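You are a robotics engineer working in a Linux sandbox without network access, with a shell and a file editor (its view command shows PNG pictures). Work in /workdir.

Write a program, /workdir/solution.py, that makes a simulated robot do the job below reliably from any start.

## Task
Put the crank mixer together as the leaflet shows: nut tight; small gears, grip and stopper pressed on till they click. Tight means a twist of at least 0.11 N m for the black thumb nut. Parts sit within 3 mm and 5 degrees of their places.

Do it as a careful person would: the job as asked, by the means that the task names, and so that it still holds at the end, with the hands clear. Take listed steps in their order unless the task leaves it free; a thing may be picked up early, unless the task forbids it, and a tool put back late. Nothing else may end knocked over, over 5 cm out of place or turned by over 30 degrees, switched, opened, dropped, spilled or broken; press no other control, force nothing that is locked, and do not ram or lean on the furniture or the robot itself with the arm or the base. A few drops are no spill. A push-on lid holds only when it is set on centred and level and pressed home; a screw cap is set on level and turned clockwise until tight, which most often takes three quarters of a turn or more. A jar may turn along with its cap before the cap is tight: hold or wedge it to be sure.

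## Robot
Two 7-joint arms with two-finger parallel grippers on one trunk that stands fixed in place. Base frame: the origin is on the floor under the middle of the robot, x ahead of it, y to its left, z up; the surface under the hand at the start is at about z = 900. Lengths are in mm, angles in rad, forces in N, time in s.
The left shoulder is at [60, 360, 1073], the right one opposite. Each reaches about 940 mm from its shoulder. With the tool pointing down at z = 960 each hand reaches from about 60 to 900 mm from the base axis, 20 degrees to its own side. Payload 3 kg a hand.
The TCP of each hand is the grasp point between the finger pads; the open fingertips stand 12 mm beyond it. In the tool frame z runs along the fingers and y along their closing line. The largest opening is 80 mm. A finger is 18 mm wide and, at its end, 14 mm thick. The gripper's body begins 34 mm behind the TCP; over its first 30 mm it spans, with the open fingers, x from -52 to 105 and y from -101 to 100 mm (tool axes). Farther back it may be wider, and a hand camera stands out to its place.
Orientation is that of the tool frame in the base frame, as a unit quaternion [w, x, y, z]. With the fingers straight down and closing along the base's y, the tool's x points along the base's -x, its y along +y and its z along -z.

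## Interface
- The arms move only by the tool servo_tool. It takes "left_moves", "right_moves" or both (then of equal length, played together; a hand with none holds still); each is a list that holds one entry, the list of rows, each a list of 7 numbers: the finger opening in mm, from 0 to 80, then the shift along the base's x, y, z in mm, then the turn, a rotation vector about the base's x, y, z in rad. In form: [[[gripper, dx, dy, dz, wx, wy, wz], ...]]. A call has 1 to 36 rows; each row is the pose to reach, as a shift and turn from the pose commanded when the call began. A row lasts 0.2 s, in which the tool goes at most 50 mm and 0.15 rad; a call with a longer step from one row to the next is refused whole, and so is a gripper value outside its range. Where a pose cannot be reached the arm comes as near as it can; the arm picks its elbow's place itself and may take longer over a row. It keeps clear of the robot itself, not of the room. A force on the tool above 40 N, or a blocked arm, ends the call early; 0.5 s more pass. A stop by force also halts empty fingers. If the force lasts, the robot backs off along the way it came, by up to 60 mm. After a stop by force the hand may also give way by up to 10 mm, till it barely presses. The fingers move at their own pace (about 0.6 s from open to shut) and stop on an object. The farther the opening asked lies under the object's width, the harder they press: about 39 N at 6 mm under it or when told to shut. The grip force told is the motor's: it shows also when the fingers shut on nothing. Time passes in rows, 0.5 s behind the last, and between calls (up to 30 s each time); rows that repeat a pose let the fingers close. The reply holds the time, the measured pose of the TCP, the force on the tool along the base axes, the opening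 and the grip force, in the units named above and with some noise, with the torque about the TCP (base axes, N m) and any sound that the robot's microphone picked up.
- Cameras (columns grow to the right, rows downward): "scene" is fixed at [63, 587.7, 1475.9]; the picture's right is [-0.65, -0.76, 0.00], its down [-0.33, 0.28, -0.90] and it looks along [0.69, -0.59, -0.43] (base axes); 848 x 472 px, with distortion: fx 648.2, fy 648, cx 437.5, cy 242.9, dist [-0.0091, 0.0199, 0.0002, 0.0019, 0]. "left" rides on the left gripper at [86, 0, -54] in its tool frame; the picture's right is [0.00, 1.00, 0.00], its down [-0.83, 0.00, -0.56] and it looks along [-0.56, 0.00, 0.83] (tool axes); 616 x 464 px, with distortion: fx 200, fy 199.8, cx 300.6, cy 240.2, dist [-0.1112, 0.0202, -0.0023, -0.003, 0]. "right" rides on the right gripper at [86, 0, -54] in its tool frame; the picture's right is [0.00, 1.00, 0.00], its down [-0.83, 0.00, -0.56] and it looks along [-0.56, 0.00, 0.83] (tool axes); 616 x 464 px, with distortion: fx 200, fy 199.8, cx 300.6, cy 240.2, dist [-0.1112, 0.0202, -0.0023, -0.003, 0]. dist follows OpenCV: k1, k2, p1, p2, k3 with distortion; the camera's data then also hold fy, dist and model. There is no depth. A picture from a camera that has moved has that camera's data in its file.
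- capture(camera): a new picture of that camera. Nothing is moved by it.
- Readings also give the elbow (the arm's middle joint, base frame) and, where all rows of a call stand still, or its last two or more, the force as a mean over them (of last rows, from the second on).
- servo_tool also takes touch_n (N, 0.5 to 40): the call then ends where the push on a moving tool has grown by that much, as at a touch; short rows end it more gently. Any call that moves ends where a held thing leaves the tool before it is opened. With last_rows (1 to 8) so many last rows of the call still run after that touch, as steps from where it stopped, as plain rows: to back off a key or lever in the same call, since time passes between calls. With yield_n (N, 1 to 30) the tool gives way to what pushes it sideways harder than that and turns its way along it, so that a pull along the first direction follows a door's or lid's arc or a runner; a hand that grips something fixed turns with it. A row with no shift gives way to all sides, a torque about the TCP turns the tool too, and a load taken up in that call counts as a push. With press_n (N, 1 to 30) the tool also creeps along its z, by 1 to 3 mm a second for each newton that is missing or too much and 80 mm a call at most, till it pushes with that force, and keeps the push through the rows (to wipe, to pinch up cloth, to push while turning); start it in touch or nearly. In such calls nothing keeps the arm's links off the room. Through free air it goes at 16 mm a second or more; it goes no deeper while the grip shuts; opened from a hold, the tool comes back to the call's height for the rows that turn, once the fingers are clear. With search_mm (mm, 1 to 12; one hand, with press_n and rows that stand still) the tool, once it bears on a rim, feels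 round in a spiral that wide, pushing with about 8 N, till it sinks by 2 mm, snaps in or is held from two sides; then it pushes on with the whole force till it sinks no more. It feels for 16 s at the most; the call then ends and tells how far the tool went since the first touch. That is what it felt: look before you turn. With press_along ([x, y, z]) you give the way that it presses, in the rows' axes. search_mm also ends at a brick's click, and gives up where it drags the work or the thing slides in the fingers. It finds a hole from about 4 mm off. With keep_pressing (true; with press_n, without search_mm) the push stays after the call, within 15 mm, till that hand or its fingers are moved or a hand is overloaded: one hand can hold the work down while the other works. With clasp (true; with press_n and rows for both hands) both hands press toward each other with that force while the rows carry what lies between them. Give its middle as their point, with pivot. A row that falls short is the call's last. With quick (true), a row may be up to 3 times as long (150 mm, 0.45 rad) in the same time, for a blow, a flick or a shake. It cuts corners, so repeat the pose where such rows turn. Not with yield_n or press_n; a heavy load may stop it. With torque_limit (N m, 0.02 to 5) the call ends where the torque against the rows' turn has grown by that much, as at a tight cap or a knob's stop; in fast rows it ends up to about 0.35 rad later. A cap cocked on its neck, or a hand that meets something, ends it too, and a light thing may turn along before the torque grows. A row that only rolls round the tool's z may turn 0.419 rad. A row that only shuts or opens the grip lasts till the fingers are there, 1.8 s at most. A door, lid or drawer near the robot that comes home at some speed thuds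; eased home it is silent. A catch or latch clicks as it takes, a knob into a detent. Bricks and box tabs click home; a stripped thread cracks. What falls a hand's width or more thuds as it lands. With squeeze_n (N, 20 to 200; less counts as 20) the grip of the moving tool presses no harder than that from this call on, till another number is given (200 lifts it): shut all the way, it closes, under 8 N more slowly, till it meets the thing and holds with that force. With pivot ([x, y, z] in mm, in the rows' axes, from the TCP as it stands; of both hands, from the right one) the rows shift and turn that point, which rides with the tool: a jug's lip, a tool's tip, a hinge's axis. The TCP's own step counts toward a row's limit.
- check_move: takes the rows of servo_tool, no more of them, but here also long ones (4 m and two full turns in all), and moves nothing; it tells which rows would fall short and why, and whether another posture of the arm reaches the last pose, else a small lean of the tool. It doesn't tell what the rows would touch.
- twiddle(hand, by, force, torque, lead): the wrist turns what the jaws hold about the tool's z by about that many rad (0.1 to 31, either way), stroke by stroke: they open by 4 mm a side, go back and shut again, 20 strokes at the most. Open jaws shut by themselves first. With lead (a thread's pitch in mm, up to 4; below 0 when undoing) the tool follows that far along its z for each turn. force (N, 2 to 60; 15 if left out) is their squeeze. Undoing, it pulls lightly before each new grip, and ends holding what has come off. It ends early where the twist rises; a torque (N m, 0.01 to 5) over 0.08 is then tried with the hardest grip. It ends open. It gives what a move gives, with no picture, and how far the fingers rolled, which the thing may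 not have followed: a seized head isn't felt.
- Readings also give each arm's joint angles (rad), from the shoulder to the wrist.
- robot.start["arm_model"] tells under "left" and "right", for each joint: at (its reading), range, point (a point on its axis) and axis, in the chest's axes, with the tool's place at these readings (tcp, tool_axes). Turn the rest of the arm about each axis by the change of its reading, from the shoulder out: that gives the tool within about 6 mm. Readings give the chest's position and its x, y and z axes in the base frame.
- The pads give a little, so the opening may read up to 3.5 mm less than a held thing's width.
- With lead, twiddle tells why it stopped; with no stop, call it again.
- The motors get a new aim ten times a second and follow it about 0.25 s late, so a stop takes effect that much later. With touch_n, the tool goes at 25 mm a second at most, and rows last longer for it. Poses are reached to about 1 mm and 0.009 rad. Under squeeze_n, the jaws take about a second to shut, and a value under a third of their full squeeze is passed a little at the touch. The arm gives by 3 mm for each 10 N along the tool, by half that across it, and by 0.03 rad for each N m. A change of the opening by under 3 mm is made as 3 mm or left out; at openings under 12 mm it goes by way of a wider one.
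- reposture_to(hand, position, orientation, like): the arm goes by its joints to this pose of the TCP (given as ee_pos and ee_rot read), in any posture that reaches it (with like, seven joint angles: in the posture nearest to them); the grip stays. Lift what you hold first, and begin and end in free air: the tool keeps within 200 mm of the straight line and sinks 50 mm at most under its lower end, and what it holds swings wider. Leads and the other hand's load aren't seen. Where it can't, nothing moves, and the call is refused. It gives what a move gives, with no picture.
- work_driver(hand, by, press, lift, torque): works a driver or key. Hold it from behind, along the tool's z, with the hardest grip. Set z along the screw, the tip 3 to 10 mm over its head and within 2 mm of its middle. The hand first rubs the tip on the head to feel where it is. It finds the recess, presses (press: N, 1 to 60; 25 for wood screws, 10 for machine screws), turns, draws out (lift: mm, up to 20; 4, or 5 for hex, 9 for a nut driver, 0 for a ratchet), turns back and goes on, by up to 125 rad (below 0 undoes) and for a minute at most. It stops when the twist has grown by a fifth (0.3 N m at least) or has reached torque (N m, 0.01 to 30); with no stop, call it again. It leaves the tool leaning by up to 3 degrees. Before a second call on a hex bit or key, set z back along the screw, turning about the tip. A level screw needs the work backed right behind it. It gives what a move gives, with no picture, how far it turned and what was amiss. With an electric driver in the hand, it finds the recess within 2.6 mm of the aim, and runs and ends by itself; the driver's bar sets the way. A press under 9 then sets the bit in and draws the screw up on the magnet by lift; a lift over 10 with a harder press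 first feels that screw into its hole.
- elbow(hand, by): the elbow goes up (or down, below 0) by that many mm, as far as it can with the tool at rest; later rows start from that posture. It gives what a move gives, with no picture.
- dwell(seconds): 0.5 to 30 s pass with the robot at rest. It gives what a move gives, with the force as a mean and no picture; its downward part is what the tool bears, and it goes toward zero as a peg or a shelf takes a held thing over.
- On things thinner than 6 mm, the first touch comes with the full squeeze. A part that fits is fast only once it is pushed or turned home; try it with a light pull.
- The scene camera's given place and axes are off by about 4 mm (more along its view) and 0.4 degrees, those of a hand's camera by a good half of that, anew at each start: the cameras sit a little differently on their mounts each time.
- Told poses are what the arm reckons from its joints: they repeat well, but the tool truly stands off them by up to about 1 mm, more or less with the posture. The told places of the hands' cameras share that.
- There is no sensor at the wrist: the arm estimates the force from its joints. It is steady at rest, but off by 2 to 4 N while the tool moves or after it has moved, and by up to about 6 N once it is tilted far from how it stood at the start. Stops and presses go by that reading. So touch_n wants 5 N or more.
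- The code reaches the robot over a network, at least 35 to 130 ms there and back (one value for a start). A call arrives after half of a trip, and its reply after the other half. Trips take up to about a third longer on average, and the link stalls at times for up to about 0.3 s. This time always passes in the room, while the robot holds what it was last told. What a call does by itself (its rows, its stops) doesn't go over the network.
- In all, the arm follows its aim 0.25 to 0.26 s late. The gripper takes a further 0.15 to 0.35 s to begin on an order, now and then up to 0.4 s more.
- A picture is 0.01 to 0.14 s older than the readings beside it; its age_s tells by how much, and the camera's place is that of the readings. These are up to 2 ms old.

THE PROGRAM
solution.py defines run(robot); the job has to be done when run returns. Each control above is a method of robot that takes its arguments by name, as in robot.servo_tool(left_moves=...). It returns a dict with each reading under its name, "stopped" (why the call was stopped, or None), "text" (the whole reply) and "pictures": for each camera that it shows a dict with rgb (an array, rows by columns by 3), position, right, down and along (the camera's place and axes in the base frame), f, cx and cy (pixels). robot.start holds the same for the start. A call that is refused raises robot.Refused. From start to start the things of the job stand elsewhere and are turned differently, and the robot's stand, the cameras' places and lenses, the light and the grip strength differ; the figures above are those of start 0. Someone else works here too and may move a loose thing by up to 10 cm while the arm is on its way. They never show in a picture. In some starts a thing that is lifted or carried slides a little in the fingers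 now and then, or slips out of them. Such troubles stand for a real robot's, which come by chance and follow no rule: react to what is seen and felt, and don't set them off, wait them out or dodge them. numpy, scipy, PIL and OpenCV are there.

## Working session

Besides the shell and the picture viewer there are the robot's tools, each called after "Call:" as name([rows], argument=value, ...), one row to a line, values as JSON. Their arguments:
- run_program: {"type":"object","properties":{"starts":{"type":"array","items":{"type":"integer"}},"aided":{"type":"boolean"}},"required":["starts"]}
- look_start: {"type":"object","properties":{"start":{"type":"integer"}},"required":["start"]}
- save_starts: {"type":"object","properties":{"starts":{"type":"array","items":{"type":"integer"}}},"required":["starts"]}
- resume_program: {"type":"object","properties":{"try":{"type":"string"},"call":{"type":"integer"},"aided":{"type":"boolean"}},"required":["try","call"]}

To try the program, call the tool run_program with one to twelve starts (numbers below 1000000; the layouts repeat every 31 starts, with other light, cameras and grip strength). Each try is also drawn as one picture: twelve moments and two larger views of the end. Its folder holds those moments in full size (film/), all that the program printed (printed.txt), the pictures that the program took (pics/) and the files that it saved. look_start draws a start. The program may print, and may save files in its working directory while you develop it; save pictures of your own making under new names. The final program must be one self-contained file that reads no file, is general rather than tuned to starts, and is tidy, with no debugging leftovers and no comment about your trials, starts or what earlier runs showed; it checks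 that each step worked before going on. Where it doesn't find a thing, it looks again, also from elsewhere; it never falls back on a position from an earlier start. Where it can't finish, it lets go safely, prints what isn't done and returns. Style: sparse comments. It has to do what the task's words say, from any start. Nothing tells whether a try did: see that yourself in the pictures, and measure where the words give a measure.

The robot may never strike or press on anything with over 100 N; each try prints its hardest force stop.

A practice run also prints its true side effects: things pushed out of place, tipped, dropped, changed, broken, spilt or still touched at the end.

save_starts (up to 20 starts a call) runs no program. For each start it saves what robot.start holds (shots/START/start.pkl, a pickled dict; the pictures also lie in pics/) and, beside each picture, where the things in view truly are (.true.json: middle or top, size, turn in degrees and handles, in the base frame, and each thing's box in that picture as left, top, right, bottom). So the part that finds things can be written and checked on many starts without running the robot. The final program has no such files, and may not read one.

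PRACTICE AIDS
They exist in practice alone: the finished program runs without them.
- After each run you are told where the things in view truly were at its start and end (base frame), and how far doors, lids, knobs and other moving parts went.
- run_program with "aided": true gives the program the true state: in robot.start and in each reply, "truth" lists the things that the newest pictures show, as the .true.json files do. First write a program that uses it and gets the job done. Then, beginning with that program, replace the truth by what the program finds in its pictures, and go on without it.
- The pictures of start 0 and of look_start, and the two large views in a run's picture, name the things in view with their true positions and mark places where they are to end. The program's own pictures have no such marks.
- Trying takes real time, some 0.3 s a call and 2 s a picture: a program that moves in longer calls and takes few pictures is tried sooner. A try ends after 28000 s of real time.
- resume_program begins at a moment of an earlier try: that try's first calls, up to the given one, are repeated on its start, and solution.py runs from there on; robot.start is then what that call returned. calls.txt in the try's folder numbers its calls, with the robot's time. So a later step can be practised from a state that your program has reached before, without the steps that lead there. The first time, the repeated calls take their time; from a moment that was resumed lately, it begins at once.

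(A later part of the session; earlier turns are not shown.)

View /workdir/pics/m.png

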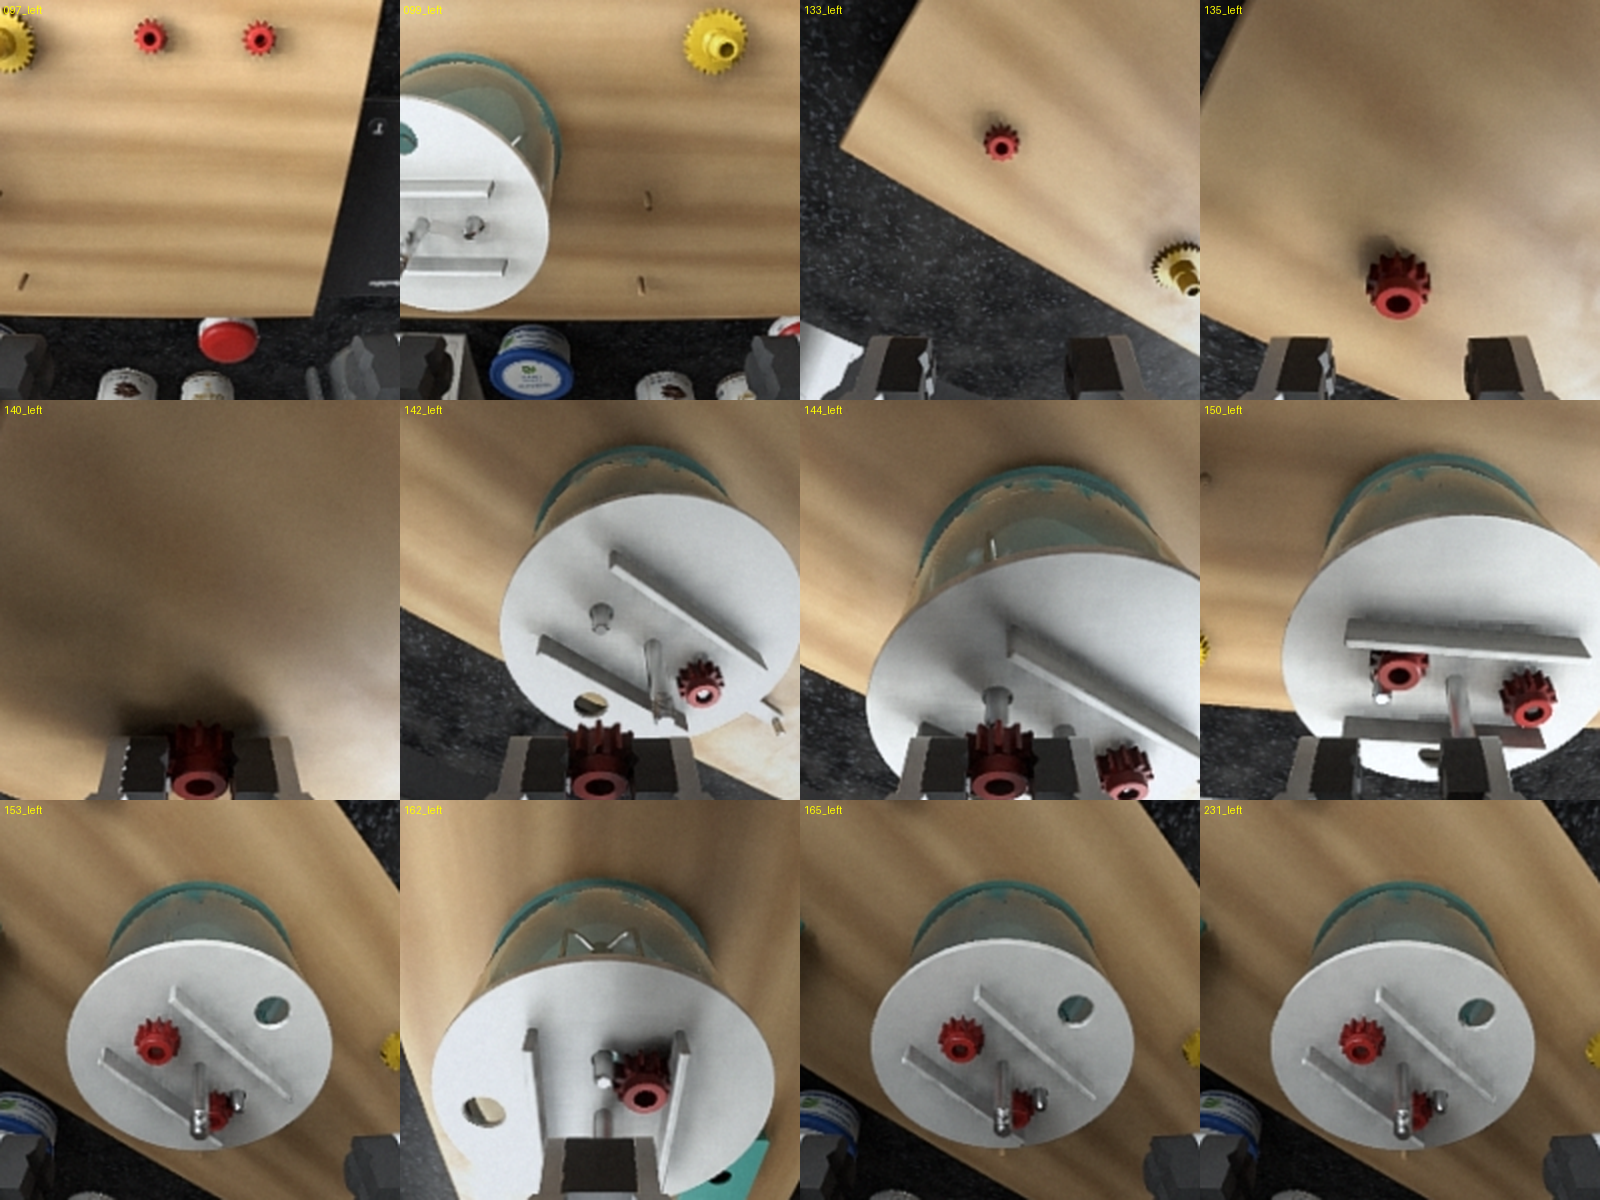

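```bash
cd /workdir; sed -n 120,273p src/a_geometry.py
```

```text
        return (enter < leave) & (leave > 0), enter < leave

    def distance(self, points):
        return (points @ self.planes[:, :3].T + self.planes[:, 3]).max(-1)


def circle(r, z, x=0, y=0, n=None):
    n = n or int(np.clip(3 * r, 20, 64))
    a = np.arange(n) * 2 * np.pi / n
    return np.c_[x + r * np.cos(a), y + r * np.sin(a), np.full(n, z)]


def lathe(paint, *profile, x=0, y=0):
    widest = max(r for r, _ in profile)
    n = int(np.clip(3 * widest, 20, 64))
    return Solid(np.vstack([circle(r, z, x, y, n) for r, z in profile]), paint, 1.5 + widest / 25)


def box(paint, xs, ys, zs):
    return Solid(lattice(xs, ys, zs), paint, 2.5)


def rod(paint, a, b, r):
    way = np.subtract(b, a) / norm(np.subtract(b, a))
    side = np.cross(way, [0.3, 0.8, 0.5])
    side /= norm(side)
    ring = circle(r, 0, n=8)[:, :2] @ [side, np.cross(way, side)]
    return Solid(np.vstack([ring + a, ring + b]), paint, 3)


def ring(r, z, x=0, y=0):
    """The rim of a hole in a face that looks up, as edge samples."""
    points = circle(r, z, x, y, int(np.clip(4 * r, 20, 100)))
    return np.c_[points, np.cross(UP, points - [x, y, z]) / r]


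def line(a, b):
    a, b = np.array(a, float), np.array(b, float)
    n = int(norm(b - a))
    return np.array([np.r_[a + (b - a) * (m + 0.5) / n, (b - a) / norm(b - a)] for m in range(n)])


class Shape:
    """Solids and marks (edges drawn on them). period: the turn after which it looks the same, 0 if it is round."""

    def __init__(self, name, paint, solids, marks=(), period=0.0):
        self.name, self.paint, self.solids, self.period = name, paint, solids, period
        self.marks = np.vstack([np.zeros((0, 6)), *marks])
        self.corners = np.vstack([s.corners for s in solids] + [self.marks[:, :3]])
        self.radius, self.height = norm(self.corners[:, :2]).max(), self.corners[:, 2].max()
        self.centre = (self.corners.min(0) + self.corners.max(0)) / 2
        self.size = norm(self.corners - self.centre).max() if solids else 0
        painted = np.vstack([s.corners for s in solids if s.paint == paint] or [self.corners])
        self.middle = (painted.min(0) + painted.max(0)) / 2
        self.girth, self.span = np.ptp(painted[:, :2], axis=0).min() / 2, max(self.radius, self.height / 2)
        self.disc = len(painted) > 100 and not self.middle[:2].round().any()
        self.edges = np.vstack([np.zeros((0, 12))] + [s.edges for s in solids])
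        self.owner = np.repeat(np.arange(len(solids)), [len(s.edges) for s in solids])
        points = np.vstack([self.edges[:, :3], self.corners])
        self.cloud = points[np.unique((points / 3).round(), axis=0, return_index=True)[1]]

    def joined(self, pieces):
        """This shape with others set on it, each at a shift."""
        solids = [Solid(solid.corners + shift, solid.paint, solid.step) for shape, shift in pieces for solid in shape.solids]
        marks = [shape.marks + np.r_[shift, 0, 0, 0] for shape, shift in pieces]
        return Shape(self.name, self.paint, self.solids + solids, [self.marks, *marks], self.period)

    def resting(self, tipped):
        """Its pose on the plane z = 0 with its middle over the origin; lying, its top points along x."""
        R = turn((0, tipped * QUARTER, 0))
        return Pose(-np.r_[R[:2] @ self.middle, (self.corners @ R[2]).min()], R)

    def hides(self, pose, points, eye):
        back = pose.inv()
        points, eye, hidden = back(points), back(eye), np.zeros(len(points), bool)
        way = points - eye
        near = norm(np.cross(way, self.centre - eye)) < self.size * norm(way)
        if near.any():
            hidden[near] = np.any([s.crossing(points[near], eye)[0] for s in self.solids], 0)
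        return hidden

    def outline(self, eye):
        """Points and directions of the edges that stand out as seen from the eye, in the shape's frame."""
        e = self.edges
        way = eye - e[:, :3]
        turning = (way * e[:, 6:9]).sum(1) * (way * e[:, 9:]).sum(1) < 0
        e, owner = e[turning], self.owner[turning]
        outside, keep = e[:, :3] + 0.2 * (e[:, 6:9] + e[:, 9:]), np.ones(len(e), bool)
        tone = np.array([s.paint for s in self.solids])[owner]
        for i, solid in enumerate(self.solids):
            before, at_all = solid.crossing(outside, eye)
            keep &= (owner == i) | ~np.where(tone == solid.paint, at_all, before)
        found = np.vstack([self.marks[~self.hides(Pose(), self.marks[:, :3], eye)], e[keep, :6]])
        return found[:, :3], found[:, 3:]


# The parts' own dimensions, each with its foot at z = 0 and turned as in the finished mixer.
PIN_Y, THROW, FILLER_X = 27.0, 52.0, -45.0


def beater_core(y=0, foot=0):
    profiles = [(6, 0), (6, 30)], [(3.5, 30), (3.5, 97), (2, 99)], [(6, 60), (6, 77)]
    return [lathe('metal', *np.add(profile, (0, foot)), y=y) for profile in profiles]


def beater_wires():
    bends = [(6, 5), (17, 5), (23, 11), (23, 45), (6, 62)]
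    wires = []
    for angle in QUARTER * (np.arange(4) + 0.5):
        path = [(r * np.cos(angle), r * np.sin(angle), z) for r, z in bends]
        wires += [rod('metal', a, b, 1.2) for a, b in zip(path, path[1:])]
    return wires


def jar_with(beaters):
    solids = [lathe('teal', (63, 0), (63, 5))]
    for i, y in enumerate((-PIN_Y, PIN_Y)):
        solids += beater_core(y, 9) if i < beaters else [lathe('metal', (2.8, 9), (2.8, 35), (1.5, 37), y=y)]
    return Shape('jar', 'teal', solids, [ring(58.3, 92), ring(62, 91)], 2 * np.pi if beaters == 1 else np.pi)


JARS = [jar_with(beaters) for beaters in range(3)]
JAR = JARS[0]
FOOT = Shape('jar foot', 'teal', JAR.solids[:1], [ring(60.5, 5.2)])
GLASS = Shape('jar wall', 'glass', [lathe('glass', (r, 0), (r, 92)) for r in (58.5, 62)])
BEATER = Shape('beater', 'metal', beater_core() + beater_wires(), period=QUARTER)
PEG = Shape('peg', 'wood', [lathe('wood', (3, 0), (3, 22))])
LID = Shape('lid', 'white', [lathe('white', (64, 7.5), (64, 12)), lathe('white', (56, 0), (56, 8)),
                             lathe('metal', (3.7, 12), (3.7, 52.5), (2.5, 54)),
                             box('white', (22, 25), (-40, 40), (12, 24)), box('white', (-25, -22), (-40, 40), (12, 24))],
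            [ring(4.5, 12, y=-PIN_Y), ring(4.5, 12, y=PIN_Y), ring(8.5, 12, x=FILLER_X)], 2 * np.pi)
PINION = Shape('small gear', 'red', [lathe('red', (9.5, 0), (9.5, 8)), lathe('red', (7, 8), (7, 12.2), (6.2, 13))],
               [ring(3.6, 13)])
WHEEL = Shape('large gear', 'yellow', [lathe('yellow', (18.7, 0), (18.7, 8)), lathe('yellow', (9.2, 8), (9.2, 17.5)),
                                       lathe('yellow', (7, 17.5), (7, 29.3), (6.3, 30))], [ring(3.9, 30)])
COVER = Shape('cover', 'teal', [box('teal', (-29, 29), (-45, 45), (0, 17))], [ring(9.7, 17)], np.pi)
CRANK = Shape('crank', 'white', [lathe('white', (12, 0), (12, 11)), box('white', (-8, 8), (-THROW, 0), (0, 8)),
                                 lathe('white', (8, 0), (8, 8), y=-THROW),
                                 lathe('metal', (3.9, 8), (3.9, 24), (2.8, 25), y=-THROW)], [ring(7.5, 11)], 2 * np.pi)
NUT = Shape('nut', 'black', [lathe('black', (11, 0), (11, 13), (8.8, 16))])
GRIP = Shape('grip', 'red', [lathe('red', (8.3, 0), (8.3, 18)), lathe('red', (8.3, 18), (11, 22), (11, 28), (7, 32))])
CRANK_WITH_GRIP = CRANK.joined([(GRIP, (0, -THROW, 8))])
STOPPER = Shape('stopper', 'teal', [lathe('teal', (7.6, 0), (7.6, 7)), lathe('teal', (10.3, 7), (10.3, 19), (8.5, 21))])

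FINGER = Shape('finger', 'black', [box('black', (-9.5, 9.5), (0.5, 15), (-7, 12)), Solid(np.vstack([
    lattice((-9.5, 9.5), (9, 16), (4,)), lattice((-11, 11), (13, 30), (-18, -38))]), 'white')])
PALM = Shape('palm', 'white', [box('white', (-33, 33), (-101, 101), (-100, -37))])
BODY = Shape('hand', 'white', [box('white', (-52, 40), (-101, 101), (-100, -34)),
                               box('white', (40, 108), (-30, 30), (-100, -34))])
WRIST = lathe('white', (48, -260), (48, -100))
JAWS = Shape('jaws', 'white', [], [line(np.multiply(a, (1, s, 1)), np.multiply(b, (1, s, 1))) for s in (1, -1) for a, b in (
    ((8.2, 49.66, -3.4), (8.2, 49.66, 8.6)), ((8.2, 54.98, -3.4), (8.2, 54.98, 8.6)), ((8.2, 42, 10.5), (8.2, 53.5, 10.5)),
    ((7.2, 49, -4.55), (-8.8, 49, -4.55)), ((-9.8, 42, -4.6), (-9.8, 47.5, -4.6)), ((8.2, 57.3, -6.4), (8.2, 66, -19.9)),
    ((8.2, 67.17, -23), (8.2, 67.17, -31)), ((-9.8, 48.59, -5.9), (-9.8, 54.39, -16.9)))])
```

```bash
cd /workdir; cat src/b_vision.py
```

```text
# ---------------------------------------------------------------- vision

WOOD = np.array([0.22, -0.32, 5.05])  # log red/green, log blue/green, log brightness


class View:
    """A hand camera's picture, with the hand as it stood."""

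    def __init__(self, picture, mount, tool, width):
        self.focal = np.array([picture['f'], picture.get('fy', picture['f'])])
        self.centre = np.array([picture['cx'], picture['cy']]) - 0.5
        self.dist = np.array(picture.get('dist', np.zeros(5)), float)
        self.rgb = picture['rgb'].astype(np.float32)
        self.tool = tool
        self.hand = [(PALM, tool)] + [(FINGER, tool @ upright(0, s * width / 2, 0, (1 - s) * QUARTER)) for s in (1, -1)]
        self.remount(mount)
        smooth = cv2.GaussianBlur(self.rgb, (0, 0), 0.7)
        mixed = smooth @ np.float32([[0.25, 0.8, 0.3], [0.4, -0.8, 0.3], [0.15, 0, -0.6]])
        level = cv2.GaussianBlur(smooth.max(2), (0, 0), 2.5)[..., None] + 50
        gx, gy = (cv2.Scharr(mixed, -1, *d, scale=1 / 32) / level for d in ((1, 0), (0, 1)))
        self.tensor = np.dstack([(gx * gx).sum(2), (gx * gy).sum(2), (gy * gy).sum(2)])
        self.grain = max(0.008, 2.2 * np.sqrt(np.median(self.tensor[..., 0] + self.tensor[..., 2])))
        grid = lattice(np.arange(0, smooth.shape[1], 5), np.arange(0, 5 * smooth.shape[0] // 6, 5))
        grid = grid[(abs(self.hit(grid, COUNTER + 50)[:, :2] - (700, 0)) < (200, 430)).all(1)]
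        self.paints = paints(smooth, grid)

    def remount(self, mount):
        self.camera = self.tool @ mount
        self.eye = self.camera.p

    def distort(self, q):
        k1, k2, p1, p2, k3 = self.dist
        x, y = q[..., 0], q[..., 1]
        r2 = x * x + y * y
        k = 1 + r2 * (k1 + r2 * (k2 + r2 * k3))
        return np.stack([x * k + 2 * p1 * x * y + p2 * (r2 + 2 * x * x), y * k + p1 * (r2 + 2 * y * y) + 2 * p2 * x * y], -1)

    def pixel(self, points):
        q = (points - self.eye) @ self.camera.R
        q = q[..., :2] / np.maximum(q[..., 2:], 1e-3)
        return np.where(norm(q)[..., None] < 2.0, self.distort(np.clip(q, -2, 2)) * self.focal + self.centre, -99)

    def hit(self, pixels, z):
        aim = q = (np.asarray(pixels, float) - self.centre) / self.focal
        for _ in range(20):
            q = q + aim - self.distort(q)
        way = np.concatenate([q, np.ones_like(q[..., :1])], -1) @ self.camera.R.T
        return self.eye + way * ((z - self.eye[2]) / np.minimum(way[..., 2], -1e-3))[..., None]

    def inside(self, pixels, margin=4):
        return ((pixels > margin) & (pixels < np.array(self.rgb.shape[1::-1]) - margin - 1)).all(-1)

    def shows(self, points, others=()):
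        free = self.inside(self.pixel(points))
        for shape, pose in [*self.hand, *others]:
            free[free] = ~shape.hides(pose, points[free], self.eye)
        return free

    def cover(self, things, but=None):
        """The pixels that these shapes cover, but for their solids of one paint."""
        image = np.zeros(self.rgb.shape[:2], np.uint8)
        for shape, pose in things:
            for solid in shape.solids:
                pixels = self.pixel(pose(solid.corners))
                pixels = pixels[pixels[:, 0] != -99]
                if solid.paint != but and len(pixels) > 2:
                    cv2.fillConvexPoly(image, cv2.convexHull(np.int32(8 * pixels)), 1, shift=3)
        return image

    def contrast(self, pixels, normals):
        """Strength of the picture's edges across and along the given normals."""
        t = sample(self.tensor, pixels)
        x, y = normals[..., 0], normals[..., 1]
        across = np.maximum(t[..., 0] * x * x + 2 * t[..., 1] * x * y + t[..., 2] * y * y, 0)
        return np.sqrt(across), np.sqrt(np.maximum(t[..., 0] + t[..., 2] - across, 0))

    def agreement(self, pixels, normals):
        across, along = self.contrast(pixels, normals)
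        return (across - along) / (across + along + self.grain)


def paints(rgb, work):
    """Masks of the colours, judged against the wood among the work area's pixels so that the light doesn't matter."""
    log = np.log(rgb + 10)
    tones = np.dstack([log[..., 0] - log[..., 1], log[..., 2] - log[..., 1], log.max(2)])
    wood = tones[work[:, 1], work[:, 0]]
    wood = np.vstack([WOOD, wood[(abs(wood - WOOD) < (0.15, 0.16, 0.7)).all(1)]])
    a, b, light = np.moveaxis(tones - np.median(wood, 0), 2, 0)
    hue = b + 1.5 * a  # glare doesn't change it for wood
    masks = {'wood': (abs(a) < 0.1) & (abs(b) < 0.13) & (light > -0.5),
             'red': (hue > 0.2) & (a > 0.05), 'yellow': (hue < -0.12) & (a > -0.28) & (b < 0.12), 'teal': a < -0.3,
             'white': (abs(a + 0.17) < 0.14) & (b > 0.15) & (light > -0.6),
             'black': (abs(a + 0.12) < 0.2) & (b > 0.05) & (light < -0.7)}
    return {name: mask.astype(np.float32) for name, mask in masks.items()}


def told_camera(picture):
    u, _, vt = np.linalg.svd(np.array([picture['right'], picture['down'], picture['along']], float).T)
    return Pose(picture['position'], u @ vt)


def sample(image, pixels):
    flat = pixels.reshape(-1, 2).astype(np.float32)
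    rows = np.pad(flat, ((0, -len(flat) % 1024 or 1024), (0, 0))).reshape(-1, 1024, 2)
    values = cv2.remap(image, rows, None, cv2.INTER_LINEAR).reshape(-1, *image.shape[2:])
    return values[:len(flat)].reshape(pixels.shape[:-1] + image.shape[2:])


def edges_in(view, shape, pose, others=()):
    """The shape's visible edges: points in its own frame, and their normals in the picture."""
    points, ways = shape.outline(pose.inv()(view.eye))
    free = view.shows(pose(points), others)
    points, ways = points[free], ways[free]
    step = view.pixel(pose(points + 0.1 * ways)) - view.pixel(pose(points))
    return points, step[:, ::-1] * [1, -1] / (norm(step)[:, None] + 1e-9)


def quality(shape, pose, views, others=()):
    scores = [np.zeros(8)]
    for view in views:
        points, normals = edges_in(view, shape, pose, others)
        scores.append(view.agreement(view.pixel(pose(points)), normals))
    return float(np.concatenate(scores).mean())


def scan(shape, poses, shifts, views, others=()):
    """The pose, among the given ones moved by each of the shifts, whose edges agree best with the pictures."""
    best = (-1, poses[0])
    for pose in poses:
        total, count = np.zeros(len(shifts)), 8
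        for view in views:
            points, normals = edges_in(view, shape, pose, others)
            some = slice(None, None, len(points) // 160 + 1)
            total += view.agreement(view.pixel(pose(points[some]) + shifts[:, None]), normals[some]).sum(1)
            count += len(points[some])
        if total.max() / count > best[0]:
            best = (total.max() / count, pose.moved(shifts[total.argmax()]))
    return best[1]


def refine(shape, pose, views, spread, others=(), frame=None, blurs=(2.0, 1.3, 0.9, 0.9)):
    """Draws the shape's edges onto the pictures' edges. spread: how far it may shift and turn along the frame's axes."""
    frame = frame or Pose(pose.p)
    spread, start, state = np.array(spread, float), pose, np.zeros(6)
    offsets = around(6, 0.5)

    def placed(s):
        change = s * spread
        return frame @ Pose(change[:3], turn(change[3:])) @ frame.inv() @ start

    for blur in blurs:
        pose, slopes, profiles = placed(state), [], []
        for view in views:
            points, normals = edges_in(view, shape, pose, others)
            pixels = view.pixel(pose(points))
            slopes.append(np.stack([((view.pixel(placed(state + d)(points)) - pixels) * normals).sum(1) / 0.01
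                                    for d in np.eye(6) * 0.01], 1))
            across, along = view.contrast(pixels[:, None] + offsets[:, None] * normals[:, None], normals[:, None])
            strength = np.maximum(across - 0.5 * along, 0) ** 2
            profiles.append(strength / (strength.max(1, keepdims=True) + view.grain ** 2))
        slopes, profiles, step = np.vstack(slopes), np.vstack(profiles), np.zeros(6)
        for _ in range(12):
            pull = profiles * np.exp(-0.5 * ((offsets - (slopes @ step)[:, None]) / blur) ** 2)
            weight = pull.sum(1) / (pull.sum(1) + 1.5 * blur)
            aim = pull @ offsets / (pull.sum(1) + 1e-9)
            step = np.linalg.solve(slopes.T * weight @ slopes + np.eye(6), slopes.T @ (weight * aim) - state)
        state = state + step
    return placed(state)


def calibrate(views):
    """Where the camera really sits on its mount, from pictures that show the open fingers."""
    pose, camera, views = views[0].tool, views[0].camera, [copy.copy(view) for view in views]
    for view in views:
        view.camera, view.eye, view.hand = camera, camera.p, []
    for reach, step in ((1.0, 1.0), (0.2, 0.3)):
        shifts = lattice(around(5 * reach, step), around(5 * reach, step), around(10 * reach, 1.5 * step))
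        pose = scan(JAWS, [pose], shifts @ camera.R.T, views)
    pose = refine(JAWS, pose, views, (1.3, 1.3, 3, 0.004, 0.004, 0.004), frame=camera)
    return pose.inv() @ camera


class Board:
    """The wooden board: its height is where both cameras agree on its outline."""

    def __init__(self, views):
        ground = lattice(np.arange(400, 1000, 4), np.arange(-560, 560, 4)).reshape(150, -1, 2)

        def wood(z):
            points = np.dstack([ground, np.full(ground.shape[:2], z)])
            return [sample(v.paints['wood'], v.pixel(points)) > 0.5 for v in views]

        def overlap(z):
            masks = wood(z)
            return np.all(masks, 0).sum() / (np.any(masks, 0).sum() + 1)

        self.top = float(max(np.arange(COUNTER, COUNTER + 130, 3), key=overlap))
        mask = cv2.morphologyEx(np.any(wood(self.top), 0).astype(np.uint8), cv2.MORPH_OPEN, np.ones((7, 7)))
        count, labels, stats, _ = cv2.connectedComponentsWithStats(mask)
        if count < 2 or stats[1:, 4].max() < 5000:
            raise Trouble('the board is not in sight')
        inside = ground[labels == 1 + stats[1:, 4].argmax()]
        self.low, self.high = np.percentile(inside, [0.3, 99.7], axis=0)
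        self.middle = (self.low + self.high) / 2
        self.clutter = ground[~np.all(wood(self.top), 0) & self.holds(ground, 15)]

    def holds(self, xy, margin=0):
        return np.all((xy[..., :2] > self.low + margin) & (xy[..., :2] < self.high - margin), -1)

    def spots(self, step, margin):
        xy = lattice(*(np.arange(a + margin, b - margin, step) for a, b in zip(self.low, self.high)))
        return np.c_[xy, np.full(len(xy), self.top)]


def stencil(view, shape, pose):
    """The shape's coloured pixels and a band round the whole shape."""
    whole = view.cover([(shape, pose)])
    inner = whole * (1 - view.cover([(shape, pose)], shape.paint))
    size = 2 * int(2 + np.sqrt(inner.sum()) / 14) + 1
    return inner, cv2.dilate(inner, cv2.getStructuringElement(cv2.MORPH_ELLIPSE, (size, size))) * (1 - whole)


def likeness(view, shape, pose, others=()):
    """The share of the shape's colour where it would show, less the share right beside it."""
    free = 1 - view.cover([*view.hand, *others])
    inner, band = (mask * free for mask in stencil(view, shape, pose))
    paint = view.paints[shape.paint]
    return (paint * inner).sum() / (inner.sum() + 10) - (paint * band).sum() / (band.sum() + 10)


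def evidence(view, shape, pose, others=()):
    return likeness(view, shape, pose, others) + quality(shape, pose, [view], others)


def slide(view, shape, pose, paint, reach):
    """Moves the shape, level, to where its outline best holds the painted pixels. Gives the match and the pose."""
    inner, band = stencil(view, shape, pose)
    if inner.sum() < 15:
        return -1, pose
    x, y, w, h = cv2.boundingRect(inner + band)
    pattern = np.float32(inner / inner.sum() - band / band.sum())[y:y + h, x:x + w]
    reach = int(reach * max(w, h)) + 2
    match = cv2.matchTemplate(np.pad(paint, reach)[y:y + h + 2 * reach, x:x + w + 2 * reach], pattern, cv2.TM_CCORR)
    _, score, _, at = cv2.minMaxLoc(match)
    middle = pose(shape.middle)
    return score, pose.moved(view.hit(view.pixel(middle) + at - reach, middle[2]) - middle)


def settle(shape, pose, views, others=(), reach=2.5, swing=0.1):
    """The exact place of a shape that rests about at this pose."""
    free = shape.period or pose.lies
    axis, radius = (Pose(pose(shape.middle)), shape.span) if pose.lies else (Pose(pose.p), shape.radius)
    turns = around(swing, min(0.15, 2.0 / radius)) if free else [0]
    shifts = lattice(around(reach, max(0.7, reach / 5)), around(reach, max(0.7, reach / 5)), [0])
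    pose = scan(shape, [axis @ upright(0, 0, 0, a) @ axis.inv() @ pose for a in turns], shifts, views, others)
    return refine(shape, pose, views, (2, 2, 0.02, 1e-4, 1e-4, 0.06 if free else 1e-4), others)


def find_painted(shape, view, board, z, others=(), tipped=STANDING):
    """Places where the shape may rest at this height, the likeliest first."""
    rest = shape.resting(tipped)
    height = z + rest(shape.middle)[2]
    turns = HEADINGS if rest.lies else np.arange(0, shape.period, 0.1) if shape.period and not shape.disc else [0]
    paint = view.paints[shape.paint] * (1 - view.cover([*view.hand, *others]))
    rows, columns = np.nonzero(paint)
    paint[rows, columns] = board.holds(view.hit(np.c_[columns, rows], height), -10)
    _, _, stats, centres = cv2.connectedComponentsWithStats(paint.astype(np.uint8))
    found = []
    for area, centre in zip(stats[1:, 4], centres[1:]):
        poses = [upright(*view.hit(centre, height)[:2], z, a) @ rest for a in turns]
        if area < 0.15 * stencil(view, shape, poses[0])[0].sum():
            continue
        pose = max((slide(view, shape, pose, paint, 0.5) for pose in poses), key=lambda match: match[0])[1]
        score, pose = slide(view, shape, pose, paint, 0.1)
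        if score > 0.35 and all(norm(pose.p - other.p) > shape.radius for other in found):
            found.append(settle(shape, pose, [view], others, swing=max(0.15, shape.disc * shape.period / 2)))
    return sorted(found, key=lambda pose: -likeness(view, shape, pose, others))


def find_beaters(views, board, others, lying):
    """Beaters have no colour of their own: they are where every view shows clutter along a line."""
    spots = board.spots(5 if lying else 2.5, 15)
    spots = spots[np.all([norm(spots - pose.p) > shape.radius + 10 for shape, pose in others], 0)]
    rests = [upright(0, 0, 0, a) @ BEATER.resting(lying) for a in (HEADINGS if lying else [0])]
    glass = [(GLASS, pose) for shape, pose in others if shape is JAR]
    totals = np.zeros((len(rests), len(spots)))
    for view in views:
        busy = np.sqrt(view.tensor[..., 0] + view.tensor[..., 2])
        busy = cv2.GaussianBlur(busy / (busy + 2 * view.grain), (0, 0), 1)
        free = 1 - cv2.dilate(view.cover([*view.hand, *others, *glass]), np.ones((5, 5)))
        for total, rest in zip(totals, rests):
            points = spots[:, None] + rest(np.arange(3, 80, 8 if lying else 4)[:, None] * UP)
            behind = view.eye + (points - view.eye) * (view.eye[2] - board.top) / (view.eye[2] - points[..., 2:])
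            pixels = view.pixel(points)
            shown = (sample(np.float32(free), pixels) > 0.9) & board.holds(behind, 10)
            total += (np.log(sample(busy, pixels) / 0.35 + 0.1) * shown).sum(1)
    found = []
    for _ in range(4):
        i, j = np.unravel_index(totals.argmax(), totals.shape)
        totals[:, norm(spots - spots[j]) < 35] = -np.inf
        seeds = [upright(*spots[j], a) @ rests[i] for a in (0, np.pi)[:1 + lying]]
        found += [settle(BEATER, seed, views, others, *((18, 0.2) if lying else (6, QUARTER / 2))) for seed in seeds]
    return found
```

```bash
cd /workdir; cat src/c_motion.py; cat dev/build.py dev/hooks.py dev/x_drop.py dev/ed.py
```

```text
# ---------------------------------------------------------------- motion

TIP = 12.0
GIVE = 0.65  # mm that the arm yields for each newton


def tool_at(stance):
    """A stance is the TCP's x, y and z, the hand's heading and its tilt about the closing line."""
    return Pose(stance[:3], turn(UP * stance[3]) @ turn((0, -stance[4], 0)) @ np.diag([-1.0, 1.0, -1.0]))


def raised(stance, by):
    return stance + (0, 0, by, 0, 0)


def tip_depth(tilt):
    return TIP * np.cos(tilt) + 9 * abs(np.sin(tilt))


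def fingertips(point, heading, tilt=0.0):
    """The stance over a point in which the fingers reach down to it."""
    return np.r_[point + tip_depth(tilt) * UP, heading, tilt]


def carrying(held, foot, heading):
    """The stance in which a part, held so in the tool's frame, stands upright with its foot at this point."""
    stance = np.array([0, 0, 0, heading, np.arctan2(-held.R[0, 2], -held.R[2, 2])])
    stance[:3] = foot - tool_at(stance)(held.p)
    return stance


def clearance(stance, opening, cloud):
    points = tool_at(stance).inv()(cloud[cloud[:, 2] > stance[2] - 30])
    points = points[(abs(points[:, :2]) < 125).all(1)]
    folded = np.c_[points[:, 0], abs(points[:, 1]) - opening / 2, points[:, 2]]
    return min([s.distance(points[points[:, 2] < -18]).min(initial=99) for s in (*BODY.solids, WRIST)] +
               [s.distance(folded[(abs(folded) < (26, 45, 40)).all(1)]).min(initial=99) for s in FINGER.solids])


class Arm:
    REACH = 710.0
    CROSSING = 215.0  # beyond this it would come near the other, parked hand

    def __init__(self, robot, name):
        self.robot, self.name, self.side = robot, name, 1 if name == 'left' else -1
        model = robot.start['arm_model'][name]
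        self.shoulder = robot.start['chest position'] + np.dot(model['point'][0], robot.start['chest axes'])
        self.roll_range = np.sort(self.side * np.array(model['range'][6])) + (0.25, -0.25)
        self.bias, self.opening, self.holding, self.clicked = 0.0, 80.0, False, False
        self.read(robot.start)
        self.aim, self.trust = self.tool, 1
        picture = robot.start['pictures'][name]
        self.mount = self.tool.inv() @ told_camera(picture)
        self.first_view = View(picture, self.mount, self.tool, self.width)

    def read(self, reply):
        self.position, self.rotation, force, moment, self.joints, self.width = (reply[f'{self.name}_{key}'] for key in (
            'ee_pos', 'ee_rot', 'wrist_force', 'moment', 'joint angles', 'gripper_width'))
        self.tool = Pose(self.position + self.bias * UP, Rotation.from_quat(np.roll(self.rotation, -1)).as_matrix())
        self.push, self.twist, self.wrist_roll = force[2], moment[2], self.side * self.joints[6]
        self.clicked |= 'snap' in reply['text']

    def call(self, control, **arguments):
        try:
            reply = control(**arguments)
        except self.robot.Refused as refusal:
            raise Trouble(f'a move was refused ({refusal})') from refusal
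        self.read(reply)
        return reply

    def look(self):
        return View(self.robot.capture(camera=self.name)['pictures'][self.name], self.mount, self.tool, self.width)

    def calibrate(self, views):
        self.mount = calibrate([self.first_view, *views])
        for view in (self.first_view, *views):
            view.remount(self.mount)

    def bearing(self, point):
        return np.arctan2(point[1] - self.shoulder[1], point[0] - self.shoulder[0])

    @property
    def stance(self):
        R, near = self.aim.R, self.bearing(self.aim.p) + self.wrist_roll
        return np.r_[self.aim.p, near + wrap(np.arctan2(-R[0, 1], R[1, 1]) - near), np.arctan2(-R[2, 0], -R[2, 2])]

    def stretch(self, stance):
        """Distance from the shoulder to the wrist."""
        axis = tool_at(stance).R[:, 2]
        way = stance[:3] - 207 * axis - self.shoulder
        return np.hypot(norm(way - (way @ axis) * axis) - 88, way @ axis)

    def reaches(self, stance):
        """A hand that already holds its part may stretch a little further than was planned."""
        return self.stretch(stance) <= self.REACH + 2 * self.holding and self.side * stance[1] > -self.CROSSING

    def unwound(self, stance):
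        """The stance with its heading within the wrist's range, None if there is none."""
        low, high = self.bearing(stance) + self.roll_range
        heading = low + (stance[3] - low) % (2 * np.pi)
        return np.r_[stance[:3], heading, stance[4]] if heading <= high else None

    def drawn_in(self, stance):
        stance = np.array(stance, float)
        inward = (self.shoulder - stance[:3])[:2]
        for _ in range(250):
            if self.stretch(stance) <= self.REACH + 2:
                break
            stance[:2] += inward / norm(inward)
        return stance

    def send(self, rows, **options):
        """Plays rows of shift and turn; says whether the call was cut short."""
        moves = [[[float(self.opening), *map(float, row)] for row in rows]]
        reply = self.call(self.robot.servo_tool, **{f'{self.name}_moves': moves}, **options)

        # Rows count from the commanded pose, which is not told: it is tracked as a running mean of the readings.
        aim = Pose(self.aim.p + rows[-1][:3], turn(rows[-1][3:]) @ self.aim.R)
        if 'press_n' in options:
            self.aim, self.trust = self.tool.moved(-GIVE * self.push * UP), 0
        elif reply['stopped'] or norm(aim.p - self.tool.p) > 2.5:
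            self.aim, self.trust = self.tool, 0
        elif np.any(rows) and 'touch_n' not in options:
            self.trust = min(self.trust + 1, 6)
            self.aim = Pose(aim.p + (self.tool.p - aim.p) / self.trust,
                            turn(rotvec(self.tool.R @ aim.R.T) / self.trust) @ aim.R)
        else:
            self.aim = aim

        if self.holding and self.width < 2:
            self.holding = False
            raise Trouble('it slipped out of the fingers')
        return reply['stopped']

    def go(self, *goals, **options):
        """Straight from goal to goal. With touch_n it goes slowly and says whether it touched something."""
        path, here = [], self.stance
        for goal in goals:
            way = goal - here
            steps = (4, 4, 2.8) if 'touch_n' in options else (33, 33, 25 if way[2] > 0 else 14)
            n = int(max(norm(way[:3] / steps), norm(way[3:]) / 0.13)) + 1
            path += [tool_at(self.drawn_in(here + way * (i + 1) / n)) for i in range(n)]
            here = goal
        size = 36 if 'touch_n' in options else 22
        for i in range(0, len(path), size):
            stopped = self.send([np.r_[t.p - self.aim.p, rotvec(t.R @ self.aim.R.T)] for t in path[i:i + size]], **options)
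            if stopped and 'touch_n' not in options:
                raise Trouble(f'the arm was {stopped}')
            if stopped:
                return True
        return False

    @property
    def wandered(self):
        """Moving in loops twists the upper arm bit by bit, which in the end swings the elbow out into the room."""
        return abs(self.joints[2]) > 0.55

    def raise_elbow(self):
        self.call(self.robot.reposture_to, hand=self.name, position=list(self.position), orientation=list(self.rotation),
                  like=[float(angle) for angle in np.multiply(self.joints, (0, 1, 0, 1, 0, 1, 1))])
        self.aim, self.trust = self.tool, 0

    def jaws(self, opening, **options):
        self.opening, self.holding = opening, False
        self.send([np.zeros(6)], **options)

    def shut_on(self, width):
        self.jaws(0)
        if abs(self.width - width) > min(3.5, width / 2):
            self.jaws(min(79, max(width, self.width) + 15))
            raise Lost('the fingers did not close on it')

    def roll(self, by, **options):
        n = int(abs(by) / 0.41) + 1
        self.send([np.r_[np.zeros(5), by * (i + 1) / n] for i in range(n)], **options)

    def mean_twist(self, **options):
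        """The torque against turning clockwise. A single reading is too rough, so this is the mean over many steps."""
        twists = []
        for _ in range(16):
            self.roll(-0.028, **options)
            twists.append(self.twist)
        return np.mean(twists[2:])

    def press(self, force, way=np.zeros(3), **options):
        """Bears down with this force, and slides that way meanwhile."""
        n = int(min(norm(way) / 6, 29)) + 1
        rows = [np.r_[way * np.clip((i - 3) / n, 0, 1), 0, 0, 0] for i in range(n + 5)]
        self.send(rows, press_n=force, press_along=[0, 0, -1], **options)

    def ease(self):
        """Takes the push off, so that the hand doesn't jump when it lets go."""
        if self.push > 5:
            self.go(raised(self.stance, GIVE * (self.push - 2)))
import glob,sys,re
src=''.join(open(f).read() for f in sorted(glob.glob('/workdir/src/[a-z]_*.py')))
if 'final' in sys.argv:
    src=''.join(l for l in src.splitlines(True) if not l.rstrip().endswith('# DEV'))
else:
    src+=open('/workdir/dev/hooks.py').read()
    for f in sys.argv[1:]: src+='\n'+open(f).read()
compile(src,'solution.py','exec')
open('/workdir/solution.py','w').write(src)
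print(len(src.splitlines()),'lines')


# DEV hooks
import pickle, time, traceback
np.set_printoptions(precision=2, suppress=True, linewidth=200)
import builtins
_log = open('log.txt', 'w')
def print(*a):
    builtins.print(*a, file=_log, flush=True)
    if a and isinstance(a[0], str) and not a[0].startswith((' ', 'stock')): builtins.print(*a)
_NAMES = {'mixer jar': JAR, 'wire beater': BEATER, 'geared lid': LID, 'large yellow gear': WHEEL, 'gear cover': COVER, 'white crank': CRANK, 'small red gear': PINION, 'black thumb nut': NUT, 'red crank grip': GRIP, 'teal stopper': STOPPER}
_S = {'n': 0, 'clock': 0, 'job': None, 'truth': []}
def _tposes(T):
    out = []
    for t in T:
        if t['name'] in _NAMES and 'yaw' in t:
            s = _NAMES[t['name']]; P = upright(t['centre'][0], t['centre'][1], t['foot_top_z'][0], np.radians(t['yaw'] + 90))
            if s is CRANK: P = P @ Pose((0, 24.5, 0))
            P.t = t; out.append((s, P))
    return out
def _true(shape, pose, T):
    shape = next((s for s in _NAMES.values() if s.name == shape.name), shape)
    c = [p for s, p in _tposes(T) if s is shape]
    return min(c, key=lambda p: norm(p.p - pose.p)) if c else None
def _err(shape, pose, T, tool=None):
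    t = _true(shape, pose, T)
    if not t: return f'at {pose.p.round(1)} yaw {np.degrees(pose.yaw):.1f}'
    d = pose(shape.middle) - t.t['centre'] if t.t['tilt'] > 45 else pose.p - t.p
    if tool is not None:
        h = tool.R[:, 1]; d = np.array([d[0] * h[1] - d[1] * h[0], d[0] * h[0] + d[1] * h[1], d[2]])
    return f'err {d.round(1)}' + (f' yaw {np.degrees(wrap(pose.yaw - t.yaw, shape.period)):.1f}' if shape.period else '') + (f" tilt {t.t['tilt']}" if t.t['tilt'] > 1 else '') + (f' TIPPED{pose.tipped} {np.degrees(pose.yaw):.0f} ({t.t["yaw"]})' if pose.tipped else '')
def note(tag, shape, pose, view, others):
    print(f"   #{view.n} {tag} {shape.name} L{likeness(view, shape, pose, others) if shape.paint != 'metal' else 0:.2f} q{quality(shape, pose, [view], others):.2f}", _err(shape, pose, view.truth, view.tool))
def _six(a, b):
    d = a @ b.inv(); return f'{(a.p - b.p).round(1)} pitch {np.degrees(rotvec(d.R)[1]):.1f}'
def note_hold(part, view, fit, a, b, steady, slid, has):
    print(f"   #{view.n} hold q{fit:.2f} steady q{a:.2f}" + (f' loose q{b:.2f} {_six(slid, part.reference[1])}' if b else ''), 'SLID' * bool(has), _err(part.shape, view.tool @ part.held, view.truth, view.tool))
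def note_aim(part, seat, arm):
    print('   aim off', ((arm.tool @ part.held).p - seat.p)[:2].round(1), 'stance', arm.stance.round(2))
def trace(tag, arm, v=None):
    print(f" t{_S['clock']:.0f} {arm.name} {tag}" + (f' dz {v:.1f} F{arm.push} w{arm.width}' if v is not None else '') + '')
_read = Arm.read
def read(self, reply):
    _read(self, reply); _S['clock'] = reply['clock']
    extra = [l for l in reply['text'].split('\n') if not any(l.startswith(k) for k in ('clock', 'left_', 'right_', 'chest', 'left joints', 'right joints', 'head pan')) and 'as much as was asked' not in l and 'stops so far' not in l]
    if extra and reply['clock'] > 0: print(f"   t{reply['clock']} !", *[e[:200] for e in extra])
Arm.read = read
def look(self):
    rep = self.robot.capture(camera=self.name)
    v = View(rep['pictures'][self.name], self.mount, self.tool, self.width); v.truth = rep.get('truth') or []; v.n = _S['n']
    job = _S['job']; rep['hand'] = (self.tool.p, self.tool.R, self.width); rep['mount'] = (self.mount.p, self.mount.R)
    rep['things'] = [(s.name, p.p, p.R) for s, p in job.things()]; rep['top'] = job.board.top
    rep['load'] = job.load and (job.load.shape.name, job.load.held.p, job.load.held.R)
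    pickle.dump(rep, open(f"p{_S['n']:03d}_{self.name}.pkl", 'wb')); _S['n'] += 1
    return v
Arm.look = look
_stock = Job.take_stock
def take_stock(self, views):
    t = time.process_time(); m = _stock(self, views); T = [t for v in views for t in v.truth]
    bad = [(s, p) for s, p in self.things() if _true(s, p, T) and (norm(_true(s, p, T).p - p.p) > 2.2 or _true(s, p, T).t['tilt'] > 2 or s.period and abs(wrap(_true(s, p, T).yaw - p.yaw, s.period)) > 0.05)]
    print(f'stock top {self.board.top:.1f} bias {self.arms[1].bias:.1f} missing {m} cpu {time.process_time() - t:.0f}:', '; '.join(f'{s.name} {_err(s, p, T)}' for s, p in bad))
    odd = {(t['name'], tuple(t['centre']), t['tilt']) for t in T if t['name'] in _NAMES and (t.get('tilt', 0) > 4 or t['foot_top_z'][0] < 960)}
    if odd: print(' odd', odd)
    return m
Job.take_stock = take_stock
_init = Job.__init__
def init(self, robot):
    _S['job'] = self; _init(self, robot)
Job.__init__ = init
_recover = Job.recover
def recover(self):
    if _S.get('troubles', 0) > _S.get('most', 6): raise self.robot.Refused('dev: too many troubles')
    _recover(self)
Job.recover = recover
_p = print
def print(*a):
    if a and isinstance(a[0], str) and ': ' in a[0] and not a[0].startswith((' ', 'stock')): _S['troubles'] = _S.get('troubles', 0) + 1
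    _p(*a)
_bring0 = Job.bring_over
_S['most'] = 12
def bring_over(self, arm, part):
    s = _bring0(self, arm, part)
    todo = _S.setdefault('todo', {1, 3, 5, 9} if self.base.p[0] > 675 else {2, 4, 6, 7, 10})
    i = self.parts.index(part)
    if i in todo:
        todo.discard(i); arm.jaws(part.opening)
        raise Trouble('it slipped out of the fingers (dev)')
    return s
Job.bring_over = bring_over
def sub(f,a,b):
    f='/workdir/src/'+f; s=open(f).read(); assert s.count(a)==1,(f,a,s.count(a)); open(f,'w').write(s.replace(a,b))
def rep(f,start,end,new):
    f='/workdir/src/'+f; s=open(f).read(); assert s.count(start)==1,(start,s.count(start)); i=s.index(start); j=s.index(end,i+len(start)); open(f,'w').write(s[:i]+new+s[j:])
A,B,C,D='a_geometry.py','b_vision.py','c_motion.py','d_job.py'
```

```bash
cd /workdir; for d in runs/0*; do if [ -f $d/printed.txt ]; then n=$(grep -c "slipped out of the fingers$" $d/printed.txt); if [ $n -gt 0 ]; then echo "$d: $(grep -h 'slipped out of the fingers$' $d/printed.txt | tr '\n' ';') => $(tail -1 $d/printed.txt | cut -c1-90)"; fi; fi; done; ls runs | sed 's/_.*//' | uniq -c | tail -16 | tr '\n' ' '
```

```text
runs/016_start2: small gear: it slipped out of the fingers; => Stopped: dev: too many troubles. Not fitted: large gear, cover, crank, nut, grip, stopper
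runs/016_start6: lid: it slipped out of the fingers; => Refused: row 1 steps farther than a row can; nothing moved
runs/017_start11: grip: it slipped out of the fingers;stopper: it slipped out of the fingers; => Stopped: the stopper is out of reach. Not fitted: none
runs/022_start20: small gear: it slipped out of the fingers;small gear: it slipped out of the fingers; => The mixer is assembled.
runs/023_start102: small gear: it slipped out of the fingers; => The mixer is assembled.
runs/023_start109: grip: it slipped out of the fingers; => The mixer is assembled.
runs/027_start114: grip: it slipped out of the fingers; => The mixer is assembled.
runs/027_start121: small gear: it slipped out of the fingers; => The mixer is assembled.
runs/028_start127: small gear: it slipped out of the fingers; => The hand is not clear: the arm was stopped in row 3 (right hand): the arm was blocked (for
runs/028_start129: lid: it slipped out of the fingers; => The mixer is assembled.
runs/028_start130: crank: it slipped out of the fingers; => The mixer is assembled.
runs/031_start142: lid: it slipped out of the fingers; => The mixer is assembled.
runs/031_start144: stopper: it slipped out of the fingers; => The mixer is assembled.
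runs/031_start146: grip: it slipped out of the fingers; => The mixer is assembled.
runs/031_start147: lid: it slipped out of the fingers;lid: it slipped out of the fingers; => The mixer is assembled.
runs/034_start151: small gear: it slipped out of the fingers; => The mixer is assembled.
runs/034_start155: small gear: it slipped out of the fingers; => The mixer is assembled.
runs/034_start156: small gear: it slipped out of the fingers; => Stopped: gave up on the small gear. Not fitted: small gear, large gear, cover, crank, nut,
runs/034_start157: lid: it slipped out of the fingers; => The mixer is assembled.
runs/034_start158: crank: it slipped out of the fingers; => The mixer is assembled.
      1 019       1 020       6 021       4 022      12 023       2 024       4 025       3 026      12 027      12 028       1 029       2 030      12 031       2 032       2 033      12 034 
```

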